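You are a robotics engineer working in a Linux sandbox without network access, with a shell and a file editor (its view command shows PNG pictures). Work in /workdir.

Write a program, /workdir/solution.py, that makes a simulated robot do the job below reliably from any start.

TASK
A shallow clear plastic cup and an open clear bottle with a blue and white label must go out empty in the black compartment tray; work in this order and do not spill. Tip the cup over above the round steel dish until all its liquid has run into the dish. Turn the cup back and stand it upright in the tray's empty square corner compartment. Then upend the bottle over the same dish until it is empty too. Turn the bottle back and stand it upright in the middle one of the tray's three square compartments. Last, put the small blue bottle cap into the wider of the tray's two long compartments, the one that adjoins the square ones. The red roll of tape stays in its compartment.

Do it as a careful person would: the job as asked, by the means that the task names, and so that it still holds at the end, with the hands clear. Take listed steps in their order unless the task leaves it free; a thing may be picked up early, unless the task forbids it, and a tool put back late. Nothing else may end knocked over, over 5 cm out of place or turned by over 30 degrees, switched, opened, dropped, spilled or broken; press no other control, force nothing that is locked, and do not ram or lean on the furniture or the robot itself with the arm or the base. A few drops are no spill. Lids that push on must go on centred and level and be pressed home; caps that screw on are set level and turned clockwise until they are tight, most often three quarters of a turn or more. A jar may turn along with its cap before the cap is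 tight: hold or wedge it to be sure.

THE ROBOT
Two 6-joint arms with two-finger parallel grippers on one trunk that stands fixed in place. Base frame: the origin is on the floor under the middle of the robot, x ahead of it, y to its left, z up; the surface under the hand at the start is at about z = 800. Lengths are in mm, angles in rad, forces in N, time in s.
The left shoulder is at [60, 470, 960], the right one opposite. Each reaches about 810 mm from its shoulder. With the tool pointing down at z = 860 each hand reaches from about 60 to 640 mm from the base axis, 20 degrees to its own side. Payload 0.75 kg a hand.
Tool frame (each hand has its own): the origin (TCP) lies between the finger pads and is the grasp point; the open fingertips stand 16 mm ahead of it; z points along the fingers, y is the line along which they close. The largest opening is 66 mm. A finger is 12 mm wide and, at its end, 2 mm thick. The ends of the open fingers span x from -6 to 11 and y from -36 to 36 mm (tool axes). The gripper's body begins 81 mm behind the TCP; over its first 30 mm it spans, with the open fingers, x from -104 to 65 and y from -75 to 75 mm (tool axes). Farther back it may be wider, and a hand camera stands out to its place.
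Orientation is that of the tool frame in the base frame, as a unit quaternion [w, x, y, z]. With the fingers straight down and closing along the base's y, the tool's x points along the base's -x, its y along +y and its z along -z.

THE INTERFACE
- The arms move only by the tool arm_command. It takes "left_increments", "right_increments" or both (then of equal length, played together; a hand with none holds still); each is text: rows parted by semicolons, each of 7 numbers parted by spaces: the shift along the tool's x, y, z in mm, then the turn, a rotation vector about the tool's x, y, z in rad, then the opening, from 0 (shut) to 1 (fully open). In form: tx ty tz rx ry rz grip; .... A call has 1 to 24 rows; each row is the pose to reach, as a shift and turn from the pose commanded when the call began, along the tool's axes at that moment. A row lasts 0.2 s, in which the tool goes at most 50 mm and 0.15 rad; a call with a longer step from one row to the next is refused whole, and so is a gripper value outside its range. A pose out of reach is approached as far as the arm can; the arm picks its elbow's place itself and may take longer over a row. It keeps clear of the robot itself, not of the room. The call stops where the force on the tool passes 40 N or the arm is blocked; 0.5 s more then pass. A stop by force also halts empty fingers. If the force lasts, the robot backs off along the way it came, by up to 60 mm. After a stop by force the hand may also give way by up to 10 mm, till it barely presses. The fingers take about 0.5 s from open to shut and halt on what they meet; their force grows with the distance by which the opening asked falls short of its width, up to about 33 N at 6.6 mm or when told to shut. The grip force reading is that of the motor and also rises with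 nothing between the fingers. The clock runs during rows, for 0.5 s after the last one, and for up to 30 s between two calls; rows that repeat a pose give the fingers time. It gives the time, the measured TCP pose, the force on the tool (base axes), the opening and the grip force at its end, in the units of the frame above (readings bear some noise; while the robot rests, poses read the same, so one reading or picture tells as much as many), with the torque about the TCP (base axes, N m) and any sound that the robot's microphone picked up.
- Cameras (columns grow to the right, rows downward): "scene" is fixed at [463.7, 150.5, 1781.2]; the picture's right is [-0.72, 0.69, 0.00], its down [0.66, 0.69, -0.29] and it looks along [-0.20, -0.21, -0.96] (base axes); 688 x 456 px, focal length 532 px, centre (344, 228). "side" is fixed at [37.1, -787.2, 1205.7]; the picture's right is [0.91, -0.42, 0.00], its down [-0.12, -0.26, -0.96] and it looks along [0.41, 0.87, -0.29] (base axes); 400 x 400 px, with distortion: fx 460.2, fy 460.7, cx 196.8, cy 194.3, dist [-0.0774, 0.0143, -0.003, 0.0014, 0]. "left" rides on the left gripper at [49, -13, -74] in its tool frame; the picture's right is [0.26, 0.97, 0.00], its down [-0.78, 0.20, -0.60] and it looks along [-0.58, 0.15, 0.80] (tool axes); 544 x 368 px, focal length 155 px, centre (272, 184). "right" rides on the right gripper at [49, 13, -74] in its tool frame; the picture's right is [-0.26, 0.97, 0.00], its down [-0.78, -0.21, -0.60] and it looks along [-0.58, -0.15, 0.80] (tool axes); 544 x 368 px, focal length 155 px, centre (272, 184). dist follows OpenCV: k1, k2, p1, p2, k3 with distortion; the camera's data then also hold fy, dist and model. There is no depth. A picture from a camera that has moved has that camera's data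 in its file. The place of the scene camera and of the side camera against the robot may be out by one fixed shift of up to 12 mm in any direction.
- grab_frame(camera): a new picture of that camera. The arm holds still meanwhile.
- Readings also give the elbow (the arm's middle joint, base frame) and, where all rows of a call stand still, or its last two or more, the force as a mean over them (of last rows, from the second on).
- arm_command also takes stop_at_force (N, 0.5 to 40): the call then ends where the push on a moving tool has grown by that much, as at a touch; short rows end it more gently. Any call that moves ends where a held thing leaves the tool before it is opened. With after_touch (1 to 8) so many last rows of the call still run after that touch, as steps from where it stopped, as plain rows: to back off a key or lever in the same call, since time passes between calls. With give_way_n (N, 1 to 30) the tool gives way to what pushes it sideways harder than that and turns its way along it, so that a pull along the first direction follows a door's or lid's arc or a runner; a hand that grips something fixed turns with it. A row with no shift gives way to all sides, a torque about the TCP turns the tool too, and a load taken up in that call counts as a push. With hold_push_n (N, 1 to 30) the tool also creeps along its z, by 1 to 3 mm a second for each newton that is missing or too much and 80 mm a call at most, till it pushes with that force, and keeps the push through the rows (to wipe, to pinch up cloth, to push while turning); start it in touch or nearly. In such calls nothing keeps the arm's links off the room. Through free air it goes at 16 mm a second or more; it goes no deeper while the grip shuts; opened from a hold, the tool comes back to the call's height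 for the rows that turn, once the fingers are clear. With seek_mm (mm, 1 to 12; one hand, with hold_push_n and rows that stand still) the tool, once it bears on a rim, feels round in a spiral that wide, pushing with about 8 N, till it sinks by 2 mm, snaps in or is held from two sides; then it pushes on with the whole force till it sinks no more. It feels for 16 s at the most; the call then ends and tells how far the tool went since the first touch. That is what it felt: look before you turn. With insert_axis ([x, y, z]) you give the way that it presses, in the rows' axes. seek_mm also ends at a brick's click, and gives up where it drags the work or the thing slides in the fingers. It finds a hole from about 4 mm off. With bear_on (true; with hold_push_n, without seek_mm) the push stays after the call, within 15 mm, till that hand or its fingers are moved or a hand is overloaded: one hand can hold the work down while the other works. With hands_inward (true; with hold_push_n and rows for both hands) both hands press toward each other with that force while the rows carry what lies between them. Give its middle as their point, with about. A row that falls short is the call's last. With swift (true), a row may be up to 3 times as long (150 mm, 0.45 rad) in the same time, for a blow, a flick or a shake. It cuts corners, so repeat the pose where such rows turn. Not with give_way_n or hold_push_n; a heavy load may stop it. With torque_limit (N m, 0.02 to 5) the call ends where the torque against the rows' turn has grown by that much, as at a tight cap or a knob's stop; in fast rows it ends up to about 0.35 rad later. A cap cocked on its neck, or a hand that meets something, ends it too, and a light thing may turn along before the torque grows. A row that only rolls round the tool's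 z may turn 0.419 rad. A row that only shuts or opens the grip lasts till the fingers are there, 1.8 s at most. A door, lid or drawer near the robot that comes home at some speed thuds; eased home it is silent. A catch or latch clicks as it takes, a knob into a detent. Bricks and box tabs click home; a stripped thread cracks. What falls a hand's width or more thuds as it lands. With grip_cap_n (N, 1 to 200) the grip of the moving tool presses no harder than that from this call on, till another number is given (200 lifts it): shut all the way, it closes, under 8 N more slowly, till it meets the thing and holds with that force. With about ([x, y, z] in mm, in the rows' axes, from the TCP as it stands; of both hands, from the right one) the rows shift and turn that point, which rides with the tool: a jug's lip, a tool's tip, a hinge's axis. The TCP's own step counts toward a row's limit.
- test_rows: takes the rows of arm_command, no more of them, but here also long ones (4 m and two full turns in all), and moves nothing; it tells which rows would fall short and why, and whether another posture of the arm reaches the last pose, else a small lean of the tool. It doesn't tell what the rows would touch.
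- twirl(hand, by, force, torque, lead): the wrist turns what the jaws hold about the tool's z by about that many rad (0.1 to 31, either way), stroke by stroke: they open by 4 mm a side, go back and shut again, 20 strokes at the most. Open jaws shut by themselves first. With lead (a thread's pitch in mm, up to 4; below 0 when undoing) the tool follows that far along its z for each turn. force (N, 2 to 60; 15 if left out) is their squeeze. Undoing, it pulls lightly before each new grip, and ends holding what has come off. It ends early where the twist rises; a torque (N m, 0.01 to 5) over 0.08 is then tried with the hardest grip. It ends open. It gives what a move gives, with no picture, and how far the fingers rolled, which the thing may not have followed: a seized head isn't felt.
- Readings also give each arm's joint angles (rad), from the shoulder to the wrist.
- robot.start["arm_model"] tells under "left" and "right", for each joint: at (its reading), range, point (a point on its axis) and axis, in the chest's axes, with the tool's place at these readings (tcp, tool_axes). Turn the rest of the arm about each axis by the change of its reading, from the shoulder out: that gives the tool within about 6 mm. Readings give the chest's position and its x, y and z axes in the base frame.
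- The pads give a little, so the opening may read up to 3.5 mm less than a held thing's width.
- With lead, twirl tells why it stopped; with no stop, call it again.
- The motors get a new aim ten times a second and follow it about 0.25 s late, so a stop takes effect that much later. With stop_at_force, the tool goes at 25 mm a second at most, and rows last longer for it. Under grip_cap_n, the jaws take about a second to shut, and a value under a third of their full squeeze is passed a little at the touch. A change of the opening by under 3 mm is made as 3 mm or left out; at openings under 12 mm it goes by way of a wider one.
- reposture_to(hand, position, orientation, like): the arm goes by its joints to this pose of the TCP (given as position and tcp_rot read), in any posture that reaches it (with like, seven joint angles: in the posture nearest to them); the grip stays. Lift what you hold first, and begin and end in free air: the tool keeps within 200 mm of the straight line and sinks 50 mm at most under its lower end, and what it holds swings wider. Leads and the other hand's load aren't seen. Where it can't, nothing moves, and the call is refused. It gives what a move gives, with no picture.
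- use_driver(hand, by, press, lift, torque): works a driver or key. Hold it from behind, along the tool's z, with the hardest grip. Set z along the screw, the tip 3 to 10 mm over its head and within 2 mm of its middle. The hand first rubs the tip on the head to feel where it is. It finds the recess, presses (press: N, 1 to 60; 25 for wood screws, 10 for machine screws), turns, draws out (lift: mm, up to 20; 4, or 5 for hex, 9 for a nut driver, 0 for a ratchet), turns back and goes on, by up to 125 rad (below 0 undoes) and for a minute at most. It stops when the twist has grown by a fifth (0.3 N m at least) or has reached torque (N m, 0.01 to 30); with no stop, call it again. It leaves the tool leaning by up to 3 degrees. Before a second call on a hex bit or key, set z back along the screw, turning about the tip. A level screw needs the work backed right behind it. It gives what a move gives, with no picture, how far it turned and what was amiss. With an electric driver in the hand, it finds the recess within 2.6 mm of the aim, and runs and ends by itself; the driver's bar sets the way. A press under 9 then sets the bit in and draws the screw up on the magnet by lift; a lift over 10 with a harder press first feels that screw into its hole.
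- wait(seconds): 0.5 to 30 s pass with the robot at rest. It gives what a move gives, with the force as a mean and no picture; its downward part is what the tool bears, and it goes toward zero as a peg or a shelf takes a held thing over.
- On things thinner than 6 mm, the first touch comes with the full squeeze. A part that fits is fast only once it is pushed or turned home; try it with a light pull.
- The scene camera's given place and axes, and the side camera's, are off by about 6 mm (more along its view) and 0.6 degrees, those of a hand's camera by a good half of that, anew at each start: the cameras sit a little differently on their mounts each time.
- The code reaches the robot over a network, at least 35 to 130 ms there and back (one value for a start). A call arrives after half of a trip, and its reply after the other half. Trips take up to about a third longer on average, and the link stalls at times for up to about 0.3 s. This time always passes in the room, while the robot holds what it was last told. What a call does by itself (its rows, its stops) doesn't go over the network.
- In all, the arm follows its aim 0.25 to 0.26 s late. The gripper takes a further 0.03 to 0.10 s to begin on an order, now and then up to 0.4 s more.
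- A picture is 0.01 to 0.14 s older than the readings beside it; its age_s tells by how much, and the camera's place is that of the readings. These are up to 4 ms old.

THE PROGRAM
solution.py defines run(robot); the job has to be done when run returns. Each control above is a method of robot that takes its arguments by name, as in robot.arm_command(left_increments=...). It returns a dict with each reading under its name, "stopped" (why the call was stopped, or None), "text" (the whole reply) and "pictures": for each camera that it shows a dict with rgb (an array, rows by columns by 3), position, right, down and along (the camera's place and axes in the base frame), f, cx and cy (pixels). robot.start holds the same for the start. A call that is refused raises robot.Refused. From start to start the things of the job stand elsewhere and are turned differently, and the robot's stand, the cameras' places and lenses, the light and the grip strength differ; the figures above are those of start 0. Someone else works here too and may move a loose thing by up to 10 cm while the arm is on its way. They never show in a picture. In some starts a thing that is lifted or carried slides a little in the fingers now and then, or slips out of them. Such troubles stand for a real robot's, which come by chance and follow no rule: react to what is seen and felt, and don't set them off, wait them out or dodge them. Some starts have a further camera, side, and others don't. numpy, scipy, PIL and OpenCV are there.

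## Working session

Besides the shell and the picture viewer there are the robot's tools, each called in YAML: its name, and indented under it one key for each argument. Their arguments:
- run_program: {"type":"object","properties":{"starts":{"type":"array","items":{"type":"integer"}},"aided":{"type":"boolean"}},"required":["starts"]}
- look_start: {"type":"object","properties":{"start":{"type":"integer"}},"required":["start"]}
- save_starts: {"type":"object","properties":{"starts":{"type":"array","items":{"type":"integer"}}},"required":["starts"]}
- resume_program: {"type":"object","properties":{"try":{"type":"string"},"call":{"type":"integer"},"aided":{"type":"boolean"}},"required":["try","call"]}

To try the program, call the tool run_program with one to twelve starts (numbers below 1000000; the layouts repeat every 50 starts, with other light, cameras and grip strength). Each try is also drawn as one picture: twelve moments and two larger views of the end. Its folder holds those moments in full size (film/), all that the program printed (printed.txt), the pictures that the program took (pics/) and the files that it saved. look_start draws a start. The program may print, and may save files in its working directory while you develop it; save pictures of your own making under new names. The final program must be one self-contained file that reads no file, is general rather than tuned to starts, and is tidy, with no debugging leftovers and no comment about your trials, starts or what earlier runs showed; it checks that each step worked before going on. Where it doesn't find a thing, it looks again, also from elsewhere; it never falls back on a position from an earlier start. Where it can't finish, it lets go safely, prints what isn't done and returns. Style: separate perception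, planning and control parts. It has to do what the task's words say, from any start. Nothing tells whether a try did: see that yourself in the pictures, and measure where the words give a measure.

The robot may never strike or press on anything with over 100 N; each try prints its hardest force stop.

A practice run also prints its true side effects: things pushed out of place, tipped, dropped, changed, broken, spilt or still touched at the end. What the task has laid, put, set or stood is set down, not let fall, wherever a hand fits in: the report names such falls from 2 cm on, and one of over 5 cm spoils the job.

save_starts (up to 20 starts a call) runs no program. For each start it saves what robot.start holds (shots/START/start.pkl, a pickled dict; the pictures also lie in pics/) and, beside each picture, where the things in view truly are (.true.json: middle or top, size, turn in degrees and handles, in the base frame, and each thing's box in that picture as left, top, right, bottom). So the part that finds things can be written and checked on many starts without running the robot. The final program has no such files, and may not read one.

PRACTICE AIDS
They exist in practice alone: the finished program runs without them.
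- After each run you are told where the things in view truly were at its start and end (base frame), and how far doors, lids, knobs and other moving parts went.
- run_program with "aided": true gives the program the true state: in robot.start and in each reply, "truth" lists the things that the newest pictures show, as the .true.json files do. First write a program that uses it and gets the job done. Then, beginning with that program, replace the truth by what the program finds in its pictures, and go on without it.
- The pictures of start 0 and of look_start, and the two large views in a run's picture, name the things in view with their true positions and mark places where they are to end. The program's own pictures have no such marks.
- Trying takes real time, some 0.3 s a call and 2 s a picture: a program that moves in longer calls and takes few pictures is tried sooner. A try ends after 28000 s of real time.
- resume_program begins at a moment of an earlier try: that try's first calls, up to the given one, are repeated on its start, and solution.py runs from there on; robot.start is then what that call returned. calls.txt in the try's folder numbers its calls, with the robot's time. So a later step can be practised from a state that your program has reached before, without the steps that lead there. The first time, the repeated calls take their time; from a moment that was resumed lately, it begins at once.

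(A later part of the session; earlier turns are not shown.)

```bash
cd /workdir; cat src/p3_percept.py src/p4_find.py src/p5_eyes.py
```

```text
# ======================================================================================
# Perception: pictures, and the estimate of where everything truly is
# ======================================================================================

def camera_pose(data):
    left, _, right = np.linalg.svd(np.c_[data["right"], data["down"], data["along"]])
    return pose(data["position"], left @ right)


class Picture:
    """A picture, split into brightness, blueness and redness relative to the bench's white."""

    def __init__(self, camera, data):
        self.camera, self.focal = camera, data["f"]
        self.centre = np.array([data["cx"], data["cy"]]) - 0.5
        rgb = data["rgb"].astype(np.float32)
        grey = rgb.mean(2)
        pale = (grey >= np.percentile(grey, 70)) & (np.ptp(rgb, axis=2) < 0.3 * grey + 10)
        r, g, b = np.moveaxis(rgb / np.maximum(np.median(rgb[pale], 0) if pale.any() else 200, 60), 2, 0)
        self.channels = np.float32([(r + g + b) / 3, b - (r + g) / 2, r - (g + b) / 2])
        self.size = np.array(grey.shape[::-1])
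        self.blurred = {}

    def pixels(self, points):
        """Pixels of points in the camera's frame."""
        return points[..., :2] / np.maximum(points[..., 2:], 1.0) * self.focal + self.centre

    def holds(self, pixels, margin=4):
        return np.all((pixels > margin) & (pixels < self.size - 1 - margin), -1)

    def sample(self, channel, pixels, blur):
        if (channel, blur) not in self.blurred:
            self.blurred[channel, blur] = cv2.GaussianBlur(self.channels[channel], (0, 0), blur)
        places = np.clip(pixels, -10, 5000).astype(np.float32).reshape(-1, 2)
        padded = np.r_[places, np.zeros((-len(places) % 1024, 2), np.float32)].reshape(-1, 1024, 2)
        values = cv2.remap(self.blurred[channel, blur], padded, None, cv2.INTER_LINEAR,
                           borderMode=cv2.BORDER_REPLICATE)
        return values.ravel()[:len(places)].reshape(pixels.shape[:-1])

    def strength(self, cue, pixels, normals, scale, blur=0.7):
        """How well edges show at these pixels; about 1 where they do. `scale` is in pixels a mm."""
        reach = np.maximum(1.8 + blur, 3.0 * scale)[..., None] if cue.ridge else 0.5 + blur
        inner, outer = (self.sample(cue.channel, pixels + side * reach * normals, blur) for side in (-1, 1))
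        if cue.ridge:
            return (self.sample(cue.channel, pixels, blur) - np.maximum(inner, outer)) / cue.contrast
        return self.may_show(cue, pixels, normals, blur) * (inner - outer) / cue.contrast

    def may_show(self, cue, pixels, normals, blur=0.7):
        if cue.lit:
            return self.sample(LIGHT, pixels + (1.5 + 3 * blur) * normals, blur) > 0.62
        return np.ones(pixels.shape[:-1], bool)

    def any_strength(self, cue, *where):
        """The same against whatever background."""
        return np.max([self.strength(look, *where) for look in {cue, ELSEWHERE.get(cue, cue)}], 0)

    def trace(self, edge, frame):
        """Pixels, outward normals and scales of an edge whose thing has this pose in the camera's frame."""
        points = apply(frame, edge.points)
        pixels = self.pixels(points)
        along = unit(self.pixels(apply(frame, edge.points + 0.2 * edge.along)) - pixels)
        normals = along[..., ::-1] * [1, -1]
        outward = np.sum((self.pixels(apply(frame, edge.points + 0.2 * edge.outward)) - pixels) * normals, -1)
        scales = self.focal / np.maximum(points[..., 2], 1.0)
        return pixels, normals * np.sign(outward)[..., None], scales


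class Estimate:
    """A Kalman estimate of small corrections, six to a frame, in a tree of frames.

    The frames are the hands (whose corrections are joint offsets), the cameras and the things.
    """

    OFFSET_SPREAD = np.radians([0.5, 0.5, 0.5, 1.5, 1.5, 3.5])
    PLAY_SPREAD = np.array([1.5, 1.5, 1.5, 3, 3, 3]) * 1e-3

    def __init__(self, start):
        self.slots, self.parents, self.bases = {}, {}, {}
        self.mean, self.covariance = np.zeros(0), np.zeros((0, 0))
        self.joints, self.gaps, self.last_joints = {}, {}, {}
        self.note(start)
        self.attach("bench", None, pose(BENCH_Z * Z), [0, 0, 1.5, 0, 0, 0])
        self.attach("scene camera", None, camera_pose(start["pictures"]["scene"]), [8, 8, 9] + [0.007] * 3)
        for hand in HANDS:
            self.reset(hand, self.OFFSET_SPREAD)
            self.reset(hand + " play", self.PLAY_SPREAD)
            self.last_joints[hand] = self.joints[hand]
            mount = inverse(forward(hand, self.joints[hand])) @ camera_pose(start["pictures"][hand])
            self.attach(hand + " camera", hand, mount, [3, 3, 3] + [0.005] * 3)

    def note(self, readings):
        for hand in HANDS:
            self.joints[hand] = np.delete(np.array(readings[hand + "_joint angles"], float), 2)
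            self.gaps[hand] = max(readings[hand + "_finger_gap"], 0.0)

    def reset(self, name, spread):
        if name not in self.slots:
            self.slots[name] = len(self.mean) + np.arange(6)
            self.mean, self.covariance = np.pad(self.mean, (0, 6)), np.pad(self.covariance, (0, 6))
        slot = self.slots[name]
        self.mean[slot], self.covariance[slot], self.covariance[:, slot] = 0, 0, 0
        self.loosen(name, spread)

    def loosen(self, name, spread):
        self.covariance[self.slots[name], self.slots[name]] += np.square(spread) + 1e-12

    def attach(self, name, parent, base, spread):
        """From now on the frame rides on this parent, at about this pose in the parent's frame."""
        self.parents[name], self.bases[name] = parent, base
        self.reset(name, spread)

    def stands(self, name):
        return self.parents.get(name) in ("bench", "tray")

    def held_by(self, hand):
        held = [name for name, parent in self.parents.items() if parent == "grip"]
        return held[0] if held and self.parents["grip"] == hand else None

    def forget(self, name):
        self.parents.pop(name, None)
        self.bases.pop(name, None)

    def adopt(self, match):
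        self.mean, self.covariance = match.mean, match.covariance

    def age_play(self):
        """The share of the hands' errors that isn't constant fades as the arms move."""
        for hand in HANDS:
            keep = 0.97 * np.exp(-np.abs(self.joints[hand] - self.last_joints[hand]).sum())
            slot = self.slots[hand + " play"]
            self.mean[slot] *= keep
            self.covariance[slot] *= keep
            self.covariance[:, slot] *= keep
            self.loosen(hand + " play", self.PLAY_SPREAD * np.sqrt(1 - keep ** 2))
            self.last_joints[hand] = self.joints[hand]

    def offsets(self, hand, means=None):
        means = self.mean if means is None else means
        return means[..., self.slots[hand]] + means[..., self.slots[hand + " play"]]

    def true_joints(self, hand):
        return self.joints[hand] + self.offsets(hand)

    def frame(self, name, means=None):
        """The pose of a frame in the base frame; one for each of the given means."""
        means = self.mean if means is None else means
        if name is None:
            return np.eye(4)
        if name in HANDS:
            return forward(name, self.joints[name] + self.offsets(name, means))
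        return self.frame(self.parents[name], means) @ self.bases[name] @ nudge(means[..., self.slots[name]])

    def relative(self, name, other):
        """The pose of one frame in another."""
        return inverse(self.frame(other)) @ self.frame(name)

    def spread(self, name, other):
        """The standard error of one frame's position in another."""
        means = self.mean + np.linalg.cholesky(self.covariance).T
        places = (inverse(self.frame(other, means)) @ self.frame(name, means))[:, :3, 3]
        return np.linalg.norm(places - self.relative(name, other)[:3, 3])


Track = namedtuple("Track", "name edge")
Match = namedtuple("Match", "mean covariance score shares counts")


class Matcher:
    """Fits the edges that the estimate expects in a picture to those that it shows."""

    def __init__(self, estimate, picture, names):
        self.estimate, self.picture, self.camera = estimate, picture, picture.camera + " camera"
        self.hidden = self.finger_mask()
        self.tracks = [Track(name, edge) for name in names for edge in self.visible_edges(name)]

    def finger_mask(self):
        mask = np.zeros(self.picture.size[::-1], np.uint8)
        hand = self.picture.camera
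        if hand in HANDS:
            view = self.estimate.relative(hand, self.camera)
            for side, corners in zip((1, -1), finger_corners(self.estimate.gaps[hand])):
                root = corners[0] * [0, 1, 0] + np.array([[21, 14, -30], [21, 20, -50], [-20, 20, -72], [-25, -20, -72]]) * [1, side, 1]
                outline = self.picture.pixels(apply(view, np.r_[corners, root]))
                cv2.fillConvexPoly(mask, cv2.convexHull(np.int32(np.clip(outline, -3000, 3000))), 1)
        return cv2.dilate(mask, np.ones((9, 9), np.uint8)) > 0

    def blockers(self, name):
        """Balls that may hide the thing: the arms, and the opaque or busy things."""
        estimate = self.estimate
        balls = [np.zeros((0, 4))]
        for hand in HANDS:
            if hand != self.picture.camera:
                balls += [arm_balls(hand, estimate.true_joints(hand)),
                          moved_balls(estimate.frame(hand), finger_balls(estimate.gaps[hand]))]
        for other, shape in SCREENS.items():
            if other not in (name, estimate.parents[name]) and other in estimate.bases:
                balls.append(moved_balls(estimate.frame(other), shape))
        return np.concatenate(balls)

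    def unhidden(self, name, points):
        """Which of these points (base frame) the camera can see."""
        camera = self.estimate.frame(self.camera)
        local = apply(inverse(camera), points)
        pixels = self.picture.pixels(local)
        seen = self.picture.holds(pixels) & (local[..., 2] > 15)
        if name == self.picture.camera:
            return seen
        column, row = np.moveaxis(np.clip(pixels, 0, self.picture.size - 1).astype(int), -1, 0)
        seen &= ~self.hidden[row, column]
        if name not in ("tray", "tape") and "tray" in self.estimate.bases:
            tray = inverse(self.estimate.frame("tray"))
            seen &= ~behind_walls(apply(tray, points), (tray @ camera)[:3, 3])
        rays = points - camera[:3, 3]
        length = np.linalg.norm(rays, axis=-1, keepdims=True)
        balls = self.blockers(name)
        centres = balls[:, :3] - camera[:3, 3]
        depth = rays @ centres.T / length
        hidden = (depth > 0) & (depth < length) & (np.sum(centres ** 2, -1) - depth ** 2 < (balls[:, 3] + 2) ** 2)
        return seen & ~hidden.any(-1)

    def visible_edges(self, name):
        frame = self.estimate.frame(name)
        eye = self.estimate.relative(self.camera, name)[:3, 3]
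        if name not in HANDS and np.linalg.norm(eye) > 900 and self.picture.camera in HANDS:
            return []
        edges = finger_edges(self.estimate.gaps[name]) if name in HANDS else EDGES[name](eye)
        if not edges:
            return []
        seen = self.unhidden(name, apply(frame, np.concatenate([edge.points for edge in edges])))
        keeps = np.split(seen, np.cumsum([len(edge.points) for edge in edges])[:-1])
        return [part(edge, keep) for edge, keep in zip(edges, keeps) if keep.any()]

    def views(self, means):
        """Each tracked thing's pose in the camera's frame."""
        camera = inverse(self.estimate.frame(self.camera, means))
        return {name: camera @ self.estimate.frame(name, means) for name in {track.name for track in self.tracks}}

    def scores(self, means, blur):
        """How much of the expected edges shows under each of these means."""
        views, total = self.views(means), 0
        for name, edge in self.tracks:
            pixels, normals, scales = self.picture.trace(edge, views[name])
            total = total + np.clip(self.picture.any_strength(edge.cue, pixels, normals, scales, blur), 0, 1).sum(-1)
        return total

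    def search(self, edge, pixels, normals, scales, windows):
        """For each point, how far along its normal the edge shows best, and whether it does show."""
        limit = np.ceil(windows.max()) + 1
        steps = np.arange(-limit, limit + 0.25, 0.5)
        places = (pixels[:, None, None] + normals[:, None, None] * steps[:, None, None]
                  + (normals[:, ::-1] * [1, -1])[:, None, None] * np.array([-1.2, 0, 1.2])[:, None])
        strength = self.picture.any_strength(edge.cue, places, normals[:, None, None], scales[:, None, None]).mean(-1)
        before, here, after = strength[:, :-2], strength[:, 1:-1], strength[:, 2:]
        near = steps[1:-1] / windows[:, None]
        merit = np.where((here >= before) & (here > after) & (here > 0.35) & (np.abs(near) <= 1),
                         np.tanh(here / 1.5) * np.exp(-0.5 * near ** 2), 0)
        rows, best = np.arange(len(pixels)), merit.argmax(1)
        before, here, after = before[rows, best], here[rows, best], after[rows, best]
        fine = 0.25 * (before - after) / np.minimum(before - 2 * here + after, -1e-6)
        return steps[1:-1][best] + np.clip(fine, -0.5, 0.5), merit[rows, best] > 0

    def refine(self, mean, windows):
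        """An iterated, robust Kalman update that begins at this mean and narrows its search."""
        prior, root = self.estimate.mean, np.linalg.cholesky(self.estimate.covariance)
        names = np.concatenate([[name] * len(edge.points) for name, edge in self.tracks])
        state = np.linalg.solve(root, mean - prior)
        for window in windows:
            views = self.views(prior + root @ state + np.r_[np.zeros((1, len(prior))), 1e-3 * root.T])
            slopes, misses, found, noise, due = [], [], [], [], []
            for name, edge in self.tracks:
                pixels, normals, scales = self.picture.trace(edge, views[name][0])
                moved = self.picture.pixels(apply(views[name][1:], edge.points)) - pixels
                slopes.append(np.sum(moved * normals, -1).T / 1e-3)
                noise.append(np.hypot(0.5, 0.4 * scales))
                miss, shows = self.search(edge, pixels, normals, scales, np.maximum(window, 3 * noise[-1]))
                misses.append(miss)
                found.append(shows)
                due.append(self.picture.may_show(edge.cue, pixels, normals))
            slopes, misses, found, noise, due = map(np.concatenate, (slopes, misses, found, noise, due))
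            aims, width = misses + slopes @ state, np.maximum(noise, window / 4)
            for _ in range(4):
                weights = found / (width ** 2 + (aims - slopes @ state) ** 2)
                information = np.eye(len(state)) + slopes.T @ (slopes * weights[:, None])
                state = np.linalg.solve(information, slopes.T @ (weights * aims))
        fits = found & (np.abs(aims - slopes @ state) < 1.6 * noise)
        covariance = root @ np.linalg.solve(information, root.T)
        outcomes = {name: fits[(names == name) & (due | fits)] for name in set(names[due | fits])}
        return Match(prior + root @ state, (covariance + covariance.T) / 2, fits.sum() - 1.3 * state @ state,
                     {name: hits.mean() for name, hits in outcomes.items()},
                     {name: len(hits) for name, hits in outcomes.items()})

    def guesses(self, draws, root):
        """Means worth refining: the best of the draws, each improved by narrower draws around it."""
        guesses = self.estimate.mean + 1.2 * draws @ root.T
        best = guesses[np.argsort(-self.scores(guesses, 3.0))[:6]]
        near = best[:, None] + 0.3 * draws[:200] @ root.T
        scores = self.scores(near.reshape(-1, len(root)), 2.0).reshape(len(best), -1)
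        return list(near[np.arange(len(best)), scores.argmax(1)])

    def match(self):
        """The best fit, from the estimate itself and, if that is in doubt by some pixels, from guesses around it."""
        if not self.tracks:
            return Match(self.estimate.mean, self.estimate.covariance, 0, {}, {})
        root = np.linalg.cholesky(self.estimate.covariance)
        draws = np.random.default_rng(0).normal(size=(1500, len(root)))
        views = self.views(self.estimate.mean + draws[:50] @ root.T)
        doubt = max(self.picture.pixels(apply(views[name], edge.points)).std(0).mean() for name, edge in self.tracks)
        starts = [self.estimate.mean] + (self.guesses(draws, root) if doubt > 2 else [])
        windows = (10, 7, 5, 3, 2, 2) if doubt > 2 else (4, 3, 2, 2)
        return max((self.refine(start, windows) for start in starts), key=lambda match: match.score)


# ======================================================================================
# Perception: finding things anywhere on the bench
# ======================================================================================

WORK_AREA = np.array([[170.0, -450], [690, 560]])
Sighting = namedtuple("Sighting", "frame quality")


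def template(name, eye):
    """The edges of a thing that stands on the bench, with those of its liquid."""
    edges = EDGES[name](eye)
    if name in POOLS:
        level = POOLS[name][1] * Z
        edges = edges + [edge._replace(points=edge.points + level) for edge in EDGES[name + " pool"](eye - level)]
    return [edge for edge in edges if len(edge.points)]


def template_scores(picture, edges, views, blur):
    """Mean strength of the edges at each of these poses in the camera's frame."""
    strengths = []
    for edge in edges:
        pixels, normals, scales = picture.trace(edge, views)
        strengths.append(picture.strength(edge.cue, pixels, normals, scales, blur) * picture.holds(pixels))
    return np.clip(np.concatenate(strengths, -1), -0.5, 1).mean(-1)


def tone_scores(picture, name, views):
    """The share of the thing's telling colours that shows at each of these poses."""
    shares = np.ones(len(views))
    for level, channel, low, high in TONES.get(name, ()):
        values = picture.sample(channel, picture.pixels(apply(views, ring(*level, None, 8).points)), 0.7)
        shares *= np.minimum(1.25 * np.mean((values > low) & (values < high), -1), 1)
    return shares


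def square_grid(half, step):
    line = np.arange(-half + step / 2, half, step)
    return np.stack(np.meshgrid(line, line, [0]), -1).reshape(-1, 3)


def sightings(estimate, picture, name, height=0.0, area=WORK_AREA, count=4):
    """The places on the bench that look most like a round thing, the best first."""
    camera = estimate.relative(picture.camera + " camera", "bench")
    view, found = inverse(camera), []

    def best_near(centre, half, step, blur):
        places = centre + square_grid(half, step)
        views = view @ pose(places)
        scores = template_scores(picture, template(name, camera[:3, 3] - centre), views, blur)
        scores *= tone_scores(picture, name, views)
        return Sighting(pose(places[scores.argmax()]), scores.max())

    for x, y in itertools.product(*(np.arange(low + 24, high + 24, 48) for low, high in area.T)):
        centre = apply(view, np.array([[x, y, height]]))[0]
        if centre[2] > 30 and picture.holds(picture.pixels(centre), -30):
            found.append(best_near(np.array([x, y, height]), 24, 4, 1.2))
    found.sort(key=lambda sighting: -sighting.quality)
    found = [best_near(sighting.frame[:3, 3], 4, 0.8, 0.7) for sighting in found[:count]]
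    return sorted(found, key=lambda sighting: -sighting.quality)


def tray_sighting(estimate, picture, area=WORK_AREA):
    """The tray, found by swinging it round the roll of tape, and the end of it that holds the tape."""
    camera = estimate.relative(picture.camera + " camera", "bench")
    best, best_end = Sighting(None, -1), 0
    for tape, end in itertools.product(sightings(estimate, picture, "tape", TRAY_FLOOR, area, 2), (-1, 1)):
        for heading in np.arange(0, 2 * np.pi, 0.2):
            swings = pose(tape.frame[:3, 3] - TRAY_FLOOR * Z, about(Z, heading + np.linspace(0, 0.18, 10)))
            frames = swings @ pose([-SQUARES_X, -end * SQUARE_PITCH, 0])
            edges = template("tray", (inverse(frames[5]) @ camera)[:3, 3])
            scores = (template_scores(picture, edges, inverse(camera) @ frames, 1.5) + tape.quality) / 2
            if scores.max() > best.quality:
                best, best_end = Sighting(frames[scores.argmax()], scores.max()), end
    return best, best_end


def bare_spots(estimate, picture, radius=45):
    """Places (base frame) round which the picture shows nothing but the bench's pale top."""
    spots = np.array([[x, y, 0] for x, y in itertools.product(*(np.arange(*span, 20) for span in WORK_AREA.T))])
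    disc = np.array([point for point in square_grid(radius, 4) if np.linalg.norm(point) < radius])
    pixels = picture.pixels(apply(estimate.relative("bench", picture.camera + " camera"), spots[:, None] + disc))
    light = picture.sample(LIGHT, pixels, 1.0)
    bare = picture.holds(pixels).all(1) & (light.min(1) > np.maximum(0.55, 0.7 * light.max(1)))
    return apply(estimate.frame("bench"), spots[bare])


# ======================================================================================
# Perception: looking
# ======================================================================================

THINGS = ("tray", "cup", "bottle", "cap", "dish")
PARTS = {"tray": "tape", "cup": "cup pool", "bottle": "bottle pool"}
# A thing is found at this quality; it is seen where at least this share of so many edge points fits.
Proof = namedtuple("Proof", "quality share count")
PROOFS = {"tray": Proof(0.6, 0.6, 12), "cup": Proof(0.55, 0.55, 15), "bottle": Proof(0.5, 0.38, 20),
          "cap": Proof(0.62, 0.6, 6), "dish": Proof(0.62, 0.5, 12)}


class Eyes:
    """Takes pictures and keeps the estimate up to date with them."""

    def __init__(self, robot):
        self.robot, self.estimate = robot, Estimate(robot.start)
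        self.calibrated, self.tape_end, self.full = set(), 0, set(POOLS)

    def picture(self, camera):
        """A new picture. A hand's camera is first set right by the open fingers that it shows."""
        estimate = self.estimate
        picture = Picture(camera, self.robot.grab_frame(camera=camera)["pictures"][camera])
        estimate.age_play()
        for name in THINGS:
            self.allow_move(name, 1)
        if camera in HANDS and camera not in self.calibrated and self.fingers_free(camera):
            match = Matcher(estimate, picture, [camera]).match()
            if match.shares[camera] > 0.8:
                estimate.adopt(match)
                self.calibrated.add(camera)
        return picture

    def fingers_free(self, hand):
        return self.estimate.gaps[hand] > 25 and not self.estimate.held_by(hand)

    def allow_move(self, name, amount):
        """The thing may have been pushed, or have slid in the fingers."""
        if self.estimate.parents.get(name) == "grip":
            self.estimate.loosen("grip", np.sqrt(amount) * np.array([1, 0.3, 1, 0.03, 0.04, 0.03]))
        elif self.estimate.stands(name):
            self.estimate.loosen(name, amount * np.array([0.25, 0.25, 0, 0, 0, 0.001 * (name == "tray")]))

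    def put(self, name, frame, spread=15):
        """Note that a thing stands at about this pose in the bench's frame, on the bench or in the tray."""
        estimate = self.estimate
        in_tray = estimate.relative("bench", "tray") @ frame if name != "tray" and estimate.stands("tray") else None
        if in_tray is not None and np.all(np.abs(in_tray[:2, 3]) < TRAY[:2]):
            estimate.attach(name, "tray", pose([*in_tray[:2, 3], TRAY_FLOOR]), [spread, spread, 3, 0.08, 0.08, 0])
        else:
            estimate.attach(name, "bench", frame, [spread, spread, 0.3, 0, 0, 0.03 * (name == "tray")])
        if name == "tray":
            estimate.attach("tape", name, pose([SQUARES_X, self.tape_end * SQUARE_PITCH, TRAY_FLOOR]), [2, 2, 0, 0, 0, 0])
        if name in POOLS and name in self.full:
            estimate.attach(name + " pool", name, pose(POOLS[name][1] * Z), [0, 0, 2.5, 0, 0, 0])

    def take(self, name, hand, thing):
        """Note that a hand holds the thing, at about this pose in the tool frame."""
        self.estimate.attach("grip", hand, np.eye(4), [2, 1, 2, 0.05, 0.05, 0.05])
        self.estimate.attach(name, "grip", thing, np.zeros(6))
        self.estimate.forget(name + " pool")

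    def search(self, picture, name):
        """Look for a thing all over the bench."""
        if name == "tray":
            sighting, end = tray_sighting(self.estimate, picture)
        else:
            sighting, end = max(sightings(self.estimate, picture, name), default=Sighting(None, 0),
                                key=lambda found: found.quality), self.tape_end
        note("search", name, picture.camera, sighting.quality, sighting.frame[:2, 3] if sighting.quality > 0 else "")
        if sighting.quality > PROOFS[name].quality:
            self.tape_end = end
            self.put(name, sighting.frame)
        return sighting.quality > PROOFS[name].quality

    def match(self, picture, things):
        """The best fit of these things, those that it proves, and those that don't show as they should."""
        names = [name for thing in things for name in (thing, PARTS.get(thing)) if name in self.estimate.bases]
        if picture.camera in self.calibrated and self.fingers_free(picture.camera):
            names.append(picture.camera)
        match = Matcher(self.estimate, picture, names).match()
        amiss = {name for name in things if match.shares.get(name, 1) < PROOFS[name].share}
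        return match, {name for name in things if match.counts.get(name, 0) >= PROOFS[name].count} - amiss, amiss

    def fit(self, picture, wanted=(), search=False):
        """Fit the estimate to the things that the picture shows, and tell which those are.

        Wanted things that don't show where they are expected are tried nearby, and with `search` anywhere.
        """
        match, seen, amiss = self.match(picture, THINGS)
        for name in (name for name in THINGS if name in wanted and name not in seen):
            if search and self.estimate.parents.get(name) != "grip" and self.search(picture, name):
                match, seen, amiss = self.match(picture, THINGS)
            elif name in amiss:
                covariance = self.estimate.covariance.copy()
                self.allow_move(name, 25)
                retry = self.match(picture, THINGS)
                note("retry", name, match.shares[name], retry[0].shares.get(name, 0))
                if name in retry[1]:
                    match, seen, amiss = retry
                else:
                    self.estimate.covariance = covariance
        if amiss:
            note("amiss", *["%s %.2f/%d" % (name, match.shares[name], match.counts[name]) for name in amiss])
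            match, seen, _ = self.match(picture, [name for name in THINGS if name not in amiss])
        self.estimate.adopt(match)
        logged(self, picture, match)
        return seen

    def look(self, camera, wanted=(), search=False):
        return self.fit(self.picture(camera), wanted, search)
```

```bash
cd /workdir; cat src/p6_plan.py src/p7_control.py
```

```text
# ======================================================================================
# Planning
# ======================================================================================

def ball_ring(radius, height, size):
    return np.c_[ring(radius, height, None, 8).points, np.full(8, size)]


# The things as upright posts (radius, height) to keep clear of, and as balls while they are held.
POSTS = {"cup": [(40, 34)], "bottle": [(28, 108), (20, 124), (14, 148)], "dish": [(45, 36)], "cap": [(14, 16)]}
BODIES = {"cup": np.r_[ball_ring(33, 26, 8), ball_ring(24, 7, 7)],
          "bottle": np.r_[ball_ring(20, 8, 8), balls_along(30 * Z, 97 * Z, 28, 4), balls_along(124 * Z, 138 * Z, 13, 2)],
          "cap": ball_ring(7, 8, 8)}
TRAY_BOX, PLINTH_BOX = np.array([85, 120, 35]), np.array([195, 700, 845])
SAFE_CLEARANCE, LEAST_CLEARANCE = 25.0, 6.0

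# A grip: the thing's pose in the tool frame, the stations of the approach in the thing's frame, and the jaws' opening.
Grip = namedtuple("Grip", "thing approach gap")
Choice = namedtuple("Choice", "cost joints tool")


class Obstacles:
    """What one arm has to keep clear of, as flat-topped posts and boxes."""

    def __init__(self, estimate, hand):
        self.hand = hand
        names, posts = ["bench"], [(0, 0, 1e4, estimate.frame("bench")[2, 3])]
        for name, shape in POSTS.items():
            if estimate.stands(name):
                x, y, z = estimate.frame(name)[:3, 3]
                names += [name] * len(shape)
                posts += [(x, y, radius, z + height) for radius, height in shape]
        other = other_hand(hand)
        _, fore, tool = arm_frames(other, estimate.true_joints(other))
        for frame, balls in ((fore, balls_along(0 * X, FOREARM * X, 60, 4)), (tool, balls_along(-110 * Z, -25 * Z, [110, 65], 2))):
            names += ["arm"] * len(balls)
            posts += [(x, y, radius, z + radius) for x, y, z, radius in moved_balls(frame, balls)]
        self.posts, self.boxes = np.array(posts), [(np.eye(4), PLINTH_BOX)]
        if estimate.stands("tray"):
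            self.boxes.append((estimate.frame("tray"), TRAY_BOX))
        self.names = np.array(names + ["plinth", "tray"][:len(self.boxes)])
        self.tops = np.r_[self.posts[:, 3], [frame[2, 3] + box[2] for frame, box in self.boxes]]

    def without(self, name):
        rest = copy.copy(self)
        rest.tops = np.where(self.names == name, 0, self.tops)
        return rest

    def gaps(self, balls):
        """Level distances from the balls' centres to the obstacles."""
        gaps = [np.hypot(balls[..., :1] - self.posts[:, 0], balls[..., 1:2] - self.posts[:, 1]) - self.posts[:, 2]]
        for frame, box in self.boxes:
            outside = np.abs((balls[..., :2] - frame[:2, 3]) @ frame[:2, :2]) - box[:2]
            gaps.append(np.linalg.norm(np.maximum(outside, 0), axis=-1, keepdims=True))
        return np.maximum(np.concatenate(gaps, -1), 0)

    def clearance(self, balls, but=()):
        above, gaps = balls[..., 2:3] - self.tops, self.gaps(balls)
        distances = np.where(gaps > 0, np.hypot(gaps, np.maximum(above, 0)), above) - balls[..., 3:]
        return distances[..., ~np.isin(self.names, but)].min((-1, -2))

    def lift(self, balls, margin):
        """How far the balls have to rise to be clear by the margin."""
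        room = (balls[..., 3:] + margin) ** 2 - self.gaps(balls) ** 2
        return np.where(room > 0, self.tops + np.sqrt(np.abs(room)) - balls[..., 2:3], -np.inf).max((-1, -2))

    def arm_clearance(self, joints, tip_balls, but=()):
        """The clearance of the whole arm. What is at its tip (tool frame) may touch the obstacles in `but`."""
        arm = arm_balls(self.hand, joints)[..., len(UPPER_ARM_BALLS):, :]
        return np.minimum(self.clearance(arm), self.clearance(moved_balls(forward(self.hand, joints), tip_balls), but))


def tip_balls(gap, name=None, thing=None):
    """The fingers, with what they hold."""
    return finger_balls(gap) if name is None else np.r_[finger_balls(gap), moved_balls(thing, BODIES[name])]


def posture_cost(joints):
    """Postures near a joint's limit, or with a rolled forearm, cost more."""
    room = np.minimum(joints - JOINT_LOW, JOINT_HIGH - joints)
    return np.sum(np.maximum(1 - room / 0.3, 0) ** 2, -1) + 0.3 * joints[..., 3] ** 2 + 0.03 * joints[..., 5] ** 2


def clearance_cost(clearance):
    return np.where(clearance < LEAST_CLEARANCE, np.inf, 3 * np.maximum(1 - clearance / SAFE_CLEARANCE, 0) ** 2)


def solve_paths(hand, tools):
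    """Joint angles along each row of tool poses, and which rows the arm can follow."""
    joints = [solve(hand, tools[:, 0])]
    for k in range(1, tools.shape[1]):
        joints.append(solve(hand, tools[:, k], joints[-1]))
    joints = np.stack(joints, 1)
    return joints, in_range(joints).all(1) & (np.abs(np.diff(joints, axis=1)).max((1, 2)) < 0.7)


def cheapest(obstacles, tools, tips, but, extra=0.0, precise=False):
    """Of rows of tool poses, the one that the arm follows best. Precise moves want a bent wrist."""
    joints, possible = solve_paths(obstacles.hand, tools)
    extra = extra + precise * 0.5 * np.maximum(1 - np.abs(joints[..., 4]).min(1) / 0.3, 0) ** 2
    costs = np.where(possible, posture_cost(joints).max(1) + extra, np.inf)
    for batch in np.array_split(np.argsort(costs)[:possible.sum()], 1 + possible.sum() // 100):
        if len(batch):
            costs[batch] += clearance_cost(obstacles.arm_clearance(joints[batch], tips, but).min(1))
    best = costs.argmin()
    return Choice(costs[best], joints[best], tools[best])


ALL_ROUND = np.radians(np.arange(-180, 180, 2))


def spun(feet, spins):
    return pose(feet, about(Z, spins))


CUP_SLOPE, CUP_PINCH, PAD_MIDDLE = np.radians(14), np.array([36.5, 29]), np.array([3.0, 0, 6])


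def grips(name):
    """The ways to hold a thing. In each the tool heads along the thing's x."""
    if name == "cup":
        for side, pitch in itertools.product((1, -1), np.radians([40, 47, 55, 63])):
            lean = about(X, -side * CUP_SLOPE)
            axes = lean @ tool_axes(0, pitch)
            tool = pose(side * CUP_PINCH[0] * Y + CUP_PINCH[1] * Z - axes @ PAD_MIDDLE, axes)
            yield Grip(inverse(tool), np.array([[-45, 0, 55], [0, 0, 32], [0, 0, 0]]) @ lean.T, 32.0)
    elif name == "bottle":
        for pitch in np.radians([12, 17, 23]):
            axes = tool_axes(0, pitch)
            yield Grip(inverse(pose(85 * Z + axes @ [-2, 0, 5], axes)), np.outer([-75, -42, 0], X), FULL_GAP)
    else:
        for pitch in np.radians([98, 90, 82, 74, 67, 60]):
            axes = tool_axes(0, pitch)
            yield Grip(inverse(pose(8 * Z - axes @ [4, 0, 11], axes)), np.array([[-20, 0, 60], [0, 0, 30], [0, 0, 0]]), 54.0)


WIDTHS = {"cup": 3.2, "bottle": 51.0, "cap": 25.0}
RELEASE_GAPS = {"cup": 13.0, "bottle": FULL_GAP, "cap": 36.0}


def plan_pick(obstacles, name, foot, grip):
    """From which side to take a thing: the postures at the stations of the approach."""
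    tools = spun(foot, ALL_ROUND)[:, None] @ pose(grip.approach) @ inverse(grip.thing)
    return cheapest(obstacles, tools, tip_balls(grip.gap), (name, "bench"), precise=True)


def goal_compartment(name, tape_end):
    return {"cup": 1 - tape_end, "bottle": 1, "cap": 3}[name]


def tray_goals(name, tray, tape_end, thing):
    """The poses in which a held thing may be let go in its compartment, and their costs.

    Each is as low as the opening fingers can get between the walls.
    """
    index = goal_compartment(name, tape_end)
    foot = np.r_[OPENINGS[index].mean(0), TRAY_FLOOR]
    if name == "cap":
        goals = np.array([spun(foot + [0, y, CAP[0, 0] * abs(lean)], spin) @ pose(rotation=about(Y, lean))
                          for lean in (0, -0.11, 0.11, -0.22, 0.22, 0.32) for y in range(-72, 73, 12) for spin in (0, np.pi)])
    else:
        goals = spun(foot + [2, 0, 0], ALL_ROUND) if name == "bottle" else spun(foot + [0.7, 0.7 * tape_end, 0], ALL_ROUND)
    fingers = apply(goals @ inverse(thing), finger_points(RELEASE_GAPS[name]))
    lifts = np.where(compartment(fingers, 1.0) == index, 0, TRAY_TOP + 1 - fingers[..., 2]).max(1).clip(0)
    low = lifts < max(MOST_DROP, lifts.min() + 2)
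    return (tray @ shifted(goals, lifts[:, None] * Z))[low], (2 * tilt(goals) + (lifts / 12) ** 2)[low]


def bench_goals(spots):
    goals = spun(spots[:, None], ALL_ROUND[::4]).reshape(-1, 4, 4)
    return goals, np.zeros(len(goals))


def in_compartment(name, place, tape_end):
    """Whether a thing at this pose in the tray's frame stands upright where it belongs."""
    inside = compartment(place[:3, 3], 0.6 * POSTS[name][0][0]) == goal_compartment(name, tape_end)
    return bool(inside and place[2, 3] < TRAY_FLOOR + 8 and tilt(place) < 0.2)


HOVER, MOST_DROP = 46.0, 16.0


def plan_place(obstacles, name, goals, costs, thing):
    """How to set a held thing down: the postures above the goal, halfway and at the goal."""
    if not len(goals):
        return Choice(np.inf, None, None)
    tools = pose(np.array([1, 0.5, 0])[:, None] * HOVER * Z) @ goals[:, None] @ inverse(thing)
    return cheapest(obstacles, tools, finger_balls(RELEASE_GAPS[name]), ("tray", "bench"), costs, precise=True)


# For pouring: the mouth (radius, height), how far past the dish's middle its lip is held, and the tilts at
# which the liquid may begin to run and has run out. From the cup it also runs back along the wall's outside.
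Pour = namedtuple("Pour", "mouth lead runs_from runs_to")
POURS = {"cup": Pour((39.5, 33), 9.0, np.radians(25), np.radians(85)),
         "bottle": Pour((10.5, 148), -14.0, np.radians(85), np.radians(135))}
FULL_TILTS = {"cup": np.radians([115, 103]), "bottle": np.radians([150, 138])}
POUR_SPEEDS = {"cup": 0.8, "bottle": 0.3}
POUR_STEPS = 16


def pour_orientations(thing, full_tilt):
    """Rows of tool orientations that tip the held thing from upright to the full tilt."""
    upright, axis = thing[:3, :3].T, thing[:3, 2]
    pitch, roll = np.arcsin(-upright[2, 2]), np.arctan2(upright[2, 1], -upright[2, 0])
    rolls, shares, rows = np.linspace(0, np.pi, 181), np.linspace(0.05, 1, POUR_STEPS), []
    for end_pitch, way in itertools.product(np.radians(np.arange(-8, 57, 8)), (1, -1)):
        enough = (tool_axes(0, end_pitch, roll + way * rolls) @ axis)[:, 2] < np.cos(full_tilt)
        for swing, dip in itertools.product((-0.6, -0.3, 0, 0.3, 0.6), (0, 0.3)) if enough.any() else ():
            rows.append(tool_axes(swing * (shares - 0.5), pitch + shares * (end_pitch - pitch) + dip * np.sin(np.pi * shares),
                                  roll + shares * way * rolls[enough.argmax()]))
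    return np.array(rows).reshape(-1, POUR_STEPS, 3, 3)


def pour_choice(obstacles, name, dish, thing, full_tilt):
    (radius, height), lead, runs_from, runs_to = POURS[name]
    headings = heading_to(obstacles.hand, dish) + np.radians(np.arange(-90, 91, 15))
    axes = (about(Z, headings)[:, None, None] @ pour_orientations(thing, full_tilt)).reshape(-1, POUR_STEPS, 3, 3)
    held = pose(rotation=axes) @ thing
    up, tilts = held[..., :3, 2], tilt(held)
    ahead = unit(up * [1, 1, 0])
    lips = held[..., :3, 3] + height * up + radius * (up[..., 2:] * ahead - np.sin(tilts)[..., None] * Z)
    tools = pose(dish + (POSTS["dish"][0][1] + 12) * Z + lead * ahead - lips, axes)
    fit = (np.all((tilts < runs_from) | (np.linalg.norm(lips, axis=-1) > 50), 1)
           & in_range(solve(obstacles.hand, shifted(tools, 30 * Z)), 0.25).all(1))
    if not fit.any():
        return Choice(np.inf, None, None)
    tools, runs, tips = tools[fit], ((tilts > runs_from) & (tilts < runs_to))[fit], tip_balls(WIDTHS[name], name, thing)
    lifts = np.array([np.maximum(obstacles.lift(moved_balls(row, GRIPPER_BALLS), 18),
                                 obstacles.lift(moved_balls(row, tips), 11)) for row in tools]).clip(0)
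    steps = np.abs(np.subtract.outer(*[np.arange(POUR_STEPS)] * 2))
    lifts = (lifts[:, None] - 12 * steps).max(-1)
    return cheapest(obstacles, shifted(tools, lifts[..., None] * Z), tips, ("dish",), ((lifts * runs).max(1) / 30) ** 2)


def plan_pour(obstacles, name, dish, thing):
    """A way of tipping that keeps the lip low over the dish, and the fingers out of the stream."""
    choices = [pour_choice(obstacles, name, dish, thing, full_tilt) for full_tilt in FULL_TILTS[name]]
    return min((choice._replace(cost=choice.cost + k) for k, choice in enumerate(choices)), key=lambda choice: choice.cost)


def levelled(hand, paths, axis):
    """The paths, with the wrist turned so that the held thing's lean changes evenly from end to end."""
    probes, paths = np.r_[np.zeros((1, 6)), 1e-3 * np.eye(6)[3:]], paths.copy()
    for _ in range(3):
        leans = (forward(hand, paths[..., None, :] + probes)[..., :3, :3] @ axis)[..., :2]
        slopes = (leans[..., 1:, :] - leans[..., :1, :]) / 1e-3
        miss = leans[..., 0, :] - np.linspace(leans[:, 0, 0], leans[:, -1, 0], paths.shape[1], axis=1)
        square = np.swapaxes(slopes, -1, -2) @ slopes + 0.03 * np.eye(2)
        paths[..., 3:] -= (slopes @ np.linalg.solve(square, miss[..., None]))[..., 0]
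    return paths


def plan_transit(obstacles, start, goal, tips, axis=None):
    """A clear path between two postures, if need be up and over. `axis` (tool frame) is to stay upright."""
    hand = obstacles.hand

    def corners(joints):
        tool = forward(hand, joints)
        inward = unit((SHOULDER[hand] - tool[:3, 3]) * [1, 1, 0])
        return [joints] + [reach(hand, shifted(tool, up * Z + back * inward), joints)
                           for up, back in ((30, 0), (70, 0), (120, 0), (180, 0), (60, 60), (130, 60), (40, -60))]

    paths = np.array([np.r_[np.linspace(start, a, 7)[:-1], np.linspace(a, b, 30), np.linspace(b, goal, 7)[1:]]
                      for a, b in itertools.product(corners(start), corners(goal))])
    if axis is not None:
        paths = levelled(hand, paths, axis)
    tools = forward(hand, paths)
    clearances = obstacles.arm_clearance(paths, tips)
    from_start, from_goal = (apart(tools, tools[:, k, None])[0] for k in (0, -1))
    wanted = np.minimum(np.minimum(clearances[:, :1] + 0.25 * from_start, clearances[:, -1:] + 0.25 * from_goal), 35)
    short = (wanted - clearances).max(1)
    unsafe = ((clearances < np.minimum(wanted - 4, 10)).any(1) | ~in_range(paths[:, 1:-1], 0.1).all(1))
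    if axis is not None:
        leans = np.arccos((tools[..., :3, :3] @ axis)[..., 2].clip(-1, 1))
        unsafe |= leans.max(1) > leans[:, [0, -1]].max(1) + 0.12
    costs = np.where(unsafe, np.inf, apart(tools[:, 1:], tools[:, :-1])[0].sum(1) + 20 * short)
    if np.isinf(costs.min()):
        raise Trouble("no clear way for the %s arm" % hand)
    return paths[costs.argmin()]


Option = namedtuple("Option", "cost obstacles grip")


def placing_options(estimate, name, goals):
    """The hands and grips with which a thing can be set down at one of goals(thing)."""
    options = []
    for hand, grip in itertools.product(HANDS, grips(name)):
        obstacles = Obstacles(estimate, hand).without(name)
        options.append(Option(plan_place(obstacles, name, *goals(grip.thing), grip.thing).cost, obstacles, grip))
    return [option for option in options if np.isfinite(option.cost)]


def with_pick(options, name, foot):
    options = [option._replace(cost=option.cost + plan_pick(option.obstacles, name, foot, option.grip).cost)
               for option in options]
    return [option for option in options if np.isfinite(option.cost)]


def with_pour(options, name, dish):
    options = [option._replace(cost=option.cost + plan_pour(option.obstacles, name, dish, option.grip.thing).cost)
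               for option in options]
    return [option for option in options if np.isfinite(option.cost)]


def tray_options(estimate, name, tape_end):
    return placing_options(estimate, name, lambda thing: tray_goals(name, estimate.frame("tray"), tape_end, thing))


def roomy_spots(estimate, name, spots):
    """Of these spots on the bench, those with room for the thing and the fingers round it."""
    balls = np.c_[spots + 20 * Z, np.zeros(len(spots))][:, None]
    return spots[Obstacles(estimate, HANDS[0]).without(name).clearance(balls, ("bench",)) > POSTS[name][0][0] + 30]


def stopovers(estimate, name, tape_end, spots):
    """Spots near the middle between the arms from which some hand can easily take the thing to the tray."""
    spots, options = roomy_spots(estimate, name, spots), tray_options(estimate, name, tape_end)
    farther = np.max([np.linalg.norm(spots - SHOULDER[hand], axis=1) for hand in HANDS], 0)
    spots = spots[np.argsort(farther)][:48:2]
    costs = np.array([min((option.cost for option in with_pick(options, name, spot)), default=np.inf) for spot in spots])
    return spots[costs < costs.min(initial=np.inf) + 1.5]


def choose_grip(estimate, name, tape_end, full, spots):
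    """The hand and grip that best suit a thing. If neither hand can do it all, those that get it to a stopover."""
    foot = estimate.frame(name)[:3, 3]

    def pouring(options):
        return with_pour(options, name, estimate.frame("dish")[:3, 3]) if full else options

    options = pouring(with_pick(tray_options(estimate, name, tape_end), name, foot))
    if not options:
        goals = bench_goals(stopovers(estimate, name, tape_end, spots))
        options = with_pick(placing_options(estimate, name, lambda thing: goals), name, foot)
        options = pouring(options) or options
    if not options:
        raise Trouble("neither hand can bring the %s to the tray" % name)
    best = min(options, key=lambda option: option.cost)
    return best.obstacles.hand, best.grip


PARK = np.array([0, -0.3, 1.7, 0, 1.5, 0])


def waiting_posture(hand, thing):
    """Out of the cameras' way, with the held thing upright."""
    wrist = apply(forward(hand, PARK), -WRIST_TO_TCP * Z[None])[0] + 60 * X
    axes = about(Z, ALL_ROUND) @ thing[:3, :3].T
    joints = solve(hand, pose(wrist + WRIST_TO_TCP * axes[:, :, 2], axes))
    return joints[np.where(in_range(joints), posture_cost(joints), np.inf).argmin()]


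# Postures from which a hand's camera looks down on the bench.
LOOKOUTS = np.array([[0.2, 0.1, 1.4, 0, 1.9, 0], [0.7, 0.25, 1.2, 0, 1.9, 0], [1.0, 0.45, 0.95, 0, 1.9, 0]])


# ======================================================================================
# Control
# ======================================================================================

class Arm:
    """Moves one arm along true joint angles, making up for its offsets, its sag and its friction."""

    SAG = np.array([0, 4.1, 1.4, 15, 9, 0]) * 1e-3          # rad per N m
    DRAG = np.array([3, 0, 0, 2, 3.5, 3.5]) * 1e-3          # rad
    LOAD_DRAG = np.array([0, 3.1, 2.0, 0, 0, 0]) * 1e-3     # rad per N m
    NEAR_ENOUGH = np.array([1, 1, 1.5, 4, 3, 5]) * 1e-3     # rad

    def __init__(self, robot, estimate, hand):
        self.robot, self.estimate, self.hand = robot, estimate, hand
        self.gap, self.trims = FULL_GAP, np.zeros((3, 6))
        self.command = self.read_pose(robot.start)

    def read_pose(self, reply):
        w, x, y, z = reply[self.hand + "_tcp_rot"]
        return pose(reply[self.hand + "_position"], Rotation.from_quat([x, y, z, w]).as_matrix())

    @property
    def joints(self):
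        return self.estimate.true_joints(self.hand)

    @property
    def tool(self):
        return self.estimate.frame(self.hand)

    @property
    def width(self):
        return self.estimate.gaps[self.hand]

    def take_reply(self, reply):
        self.estimate.note(reply)
        if reply["stopped"]:
            self.command = self.read_pose(reply)
            raise Trouble("the %s arm was stopped: %s" % (self.hand, reply["stopped"]))

    def reposture(self, joints):
        """Let the robot find its own way to a posture; for use in free air."""
        self.command = forward(self.hand, joints)
        x, y, z, w = Rotation.from_matrix(self.command[:3, :3]).as_quat().tolist()
        self.take_reply(self.robot.reposture_to(hand=self.hand, position=self.command[:3, 3].tolist(),
                                                orientation=[w, x, y, z], like=np.insert(joints, 2, 0).tolist()))

    def send(self, poses, **options):
        """Command these poses, one to a row, with more rows where a step would be too long."""
        rows = [self.command]
        for aim in poses:
            distance, angle = apart(rows[-1], aim)
            rows += list(blend(rows[-1], aim, np.linspace(0, 1, 2 + int(max(distance / 48, angle / 0.14)))[1:]))
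        for first in range(1, len(rows), 24):
            steps = inverse(self.command) @ np.array(rows[first:first + 24])
            numbers = np.c_[steps[:, :3, 3], turn_vector(steps[:, :3, :3]), np.full(len(steps), self.gap / FULL_GAP)]
            text = "; ".join(" ".join("%.5f" % number for number in row) for row in numbers)
            reply = self.robot.arm_command(**{self.hand + "_increments": text}, **options)
            self.command = rows[first + len(steps) - 1]
            self.take_reply(reply)

    def paced(self, path, speed):
        """The joint angles for each row along a path, with a gentle start and end."""
        tools = forward(self.hand, path)
        distances, angles = apart(tools[1:], tools[:-1])
        rows = np.max([distances / 30, angles / 0.1, np.abs(np.diff(path, axis=0)).max(1) / 0.12], 0) / speed
        marks = np.r_[0, np.cumsum(rows + 1e-6)]
        shares = np.linspace(0, 1, 3 + int(1.3 * marks[-1]))[1:]
        shares = shares - 0.5 * np.sin(2 * np.pi * shares) / (2 * np.pi)
        return np.stack([np.interp(shares * marks[-1], marks, column) for column in path.T], 1)

    def commands(self, aims):
        """The poses to command for these joint angles, and the way in which each joint moves last."""
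        commands, reached = [], self.joints
        for aim in aims:
            ways = np.where(np.abs(aim - reached) > self.NEAR_ENOUGH, np.sign(aim - reached), 0).astype(int)
            reached = np.where(ways != 0, aim, reached)
            loads = joint_loads(self.hand, aim)
            lead = ways * (self.DRAG + self.LOAD_DRAG * np.abs(loads)) - self.SAG * loads + self.trims[ways, range(6)]
            commands.append(aim - self.estimate.offsets(self.hand) + lead)
        return forward(self.hand, np.array(commands)), ways

    def follow(self, path, speed=1.0, touching=False):
        """Go along a path of joint angles. Unless something is touched, learn from how far short it falls."""
        poses, ways = self.commands(self.paced(np.array([self.joints, *path]), speed))
        self.send([*poses, poses[-1]])
        miss = reach(self.hand, forward(self.hand, path[-1]), self.joints) - self.joints
        if np.abs(miss).max() > 0.15:
            raise Trouble("the %s arm didn't get to its aim" % self.hand)
        if not touching:
            self.trims[ways, range(6)] = np.clip(self.trims[ways, range(6)] + 0.6 * miss * (ways != 0), -0.01, 0.01)

    def go(self, tool, speed=0.4, tolerance=1.6, touching=False):
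        """Go straight to a tool pose, and correct until it is reached."""
        for _ in range(1 if touching else 4):
            self.follow(straight_path(self.hand, self.joints, tool)[1:], speed, touching)
            distance, angle = apart(self.tool, tool)
            if distance < tolerance and angle < 0.02 * tolerance:
                break

    def rest(self, seconds=0.2, **options):
        """Hold still, with the joints' friction unloaded."""
        poses, _ = self.commands([self.joints])
        self.send([poses[0]] * round(seconds / 0.2), **options)

    def jaws(self, gap, force=200):
        self.gap = gap
        self.rest(1.4, grip_cap_n=force)
```

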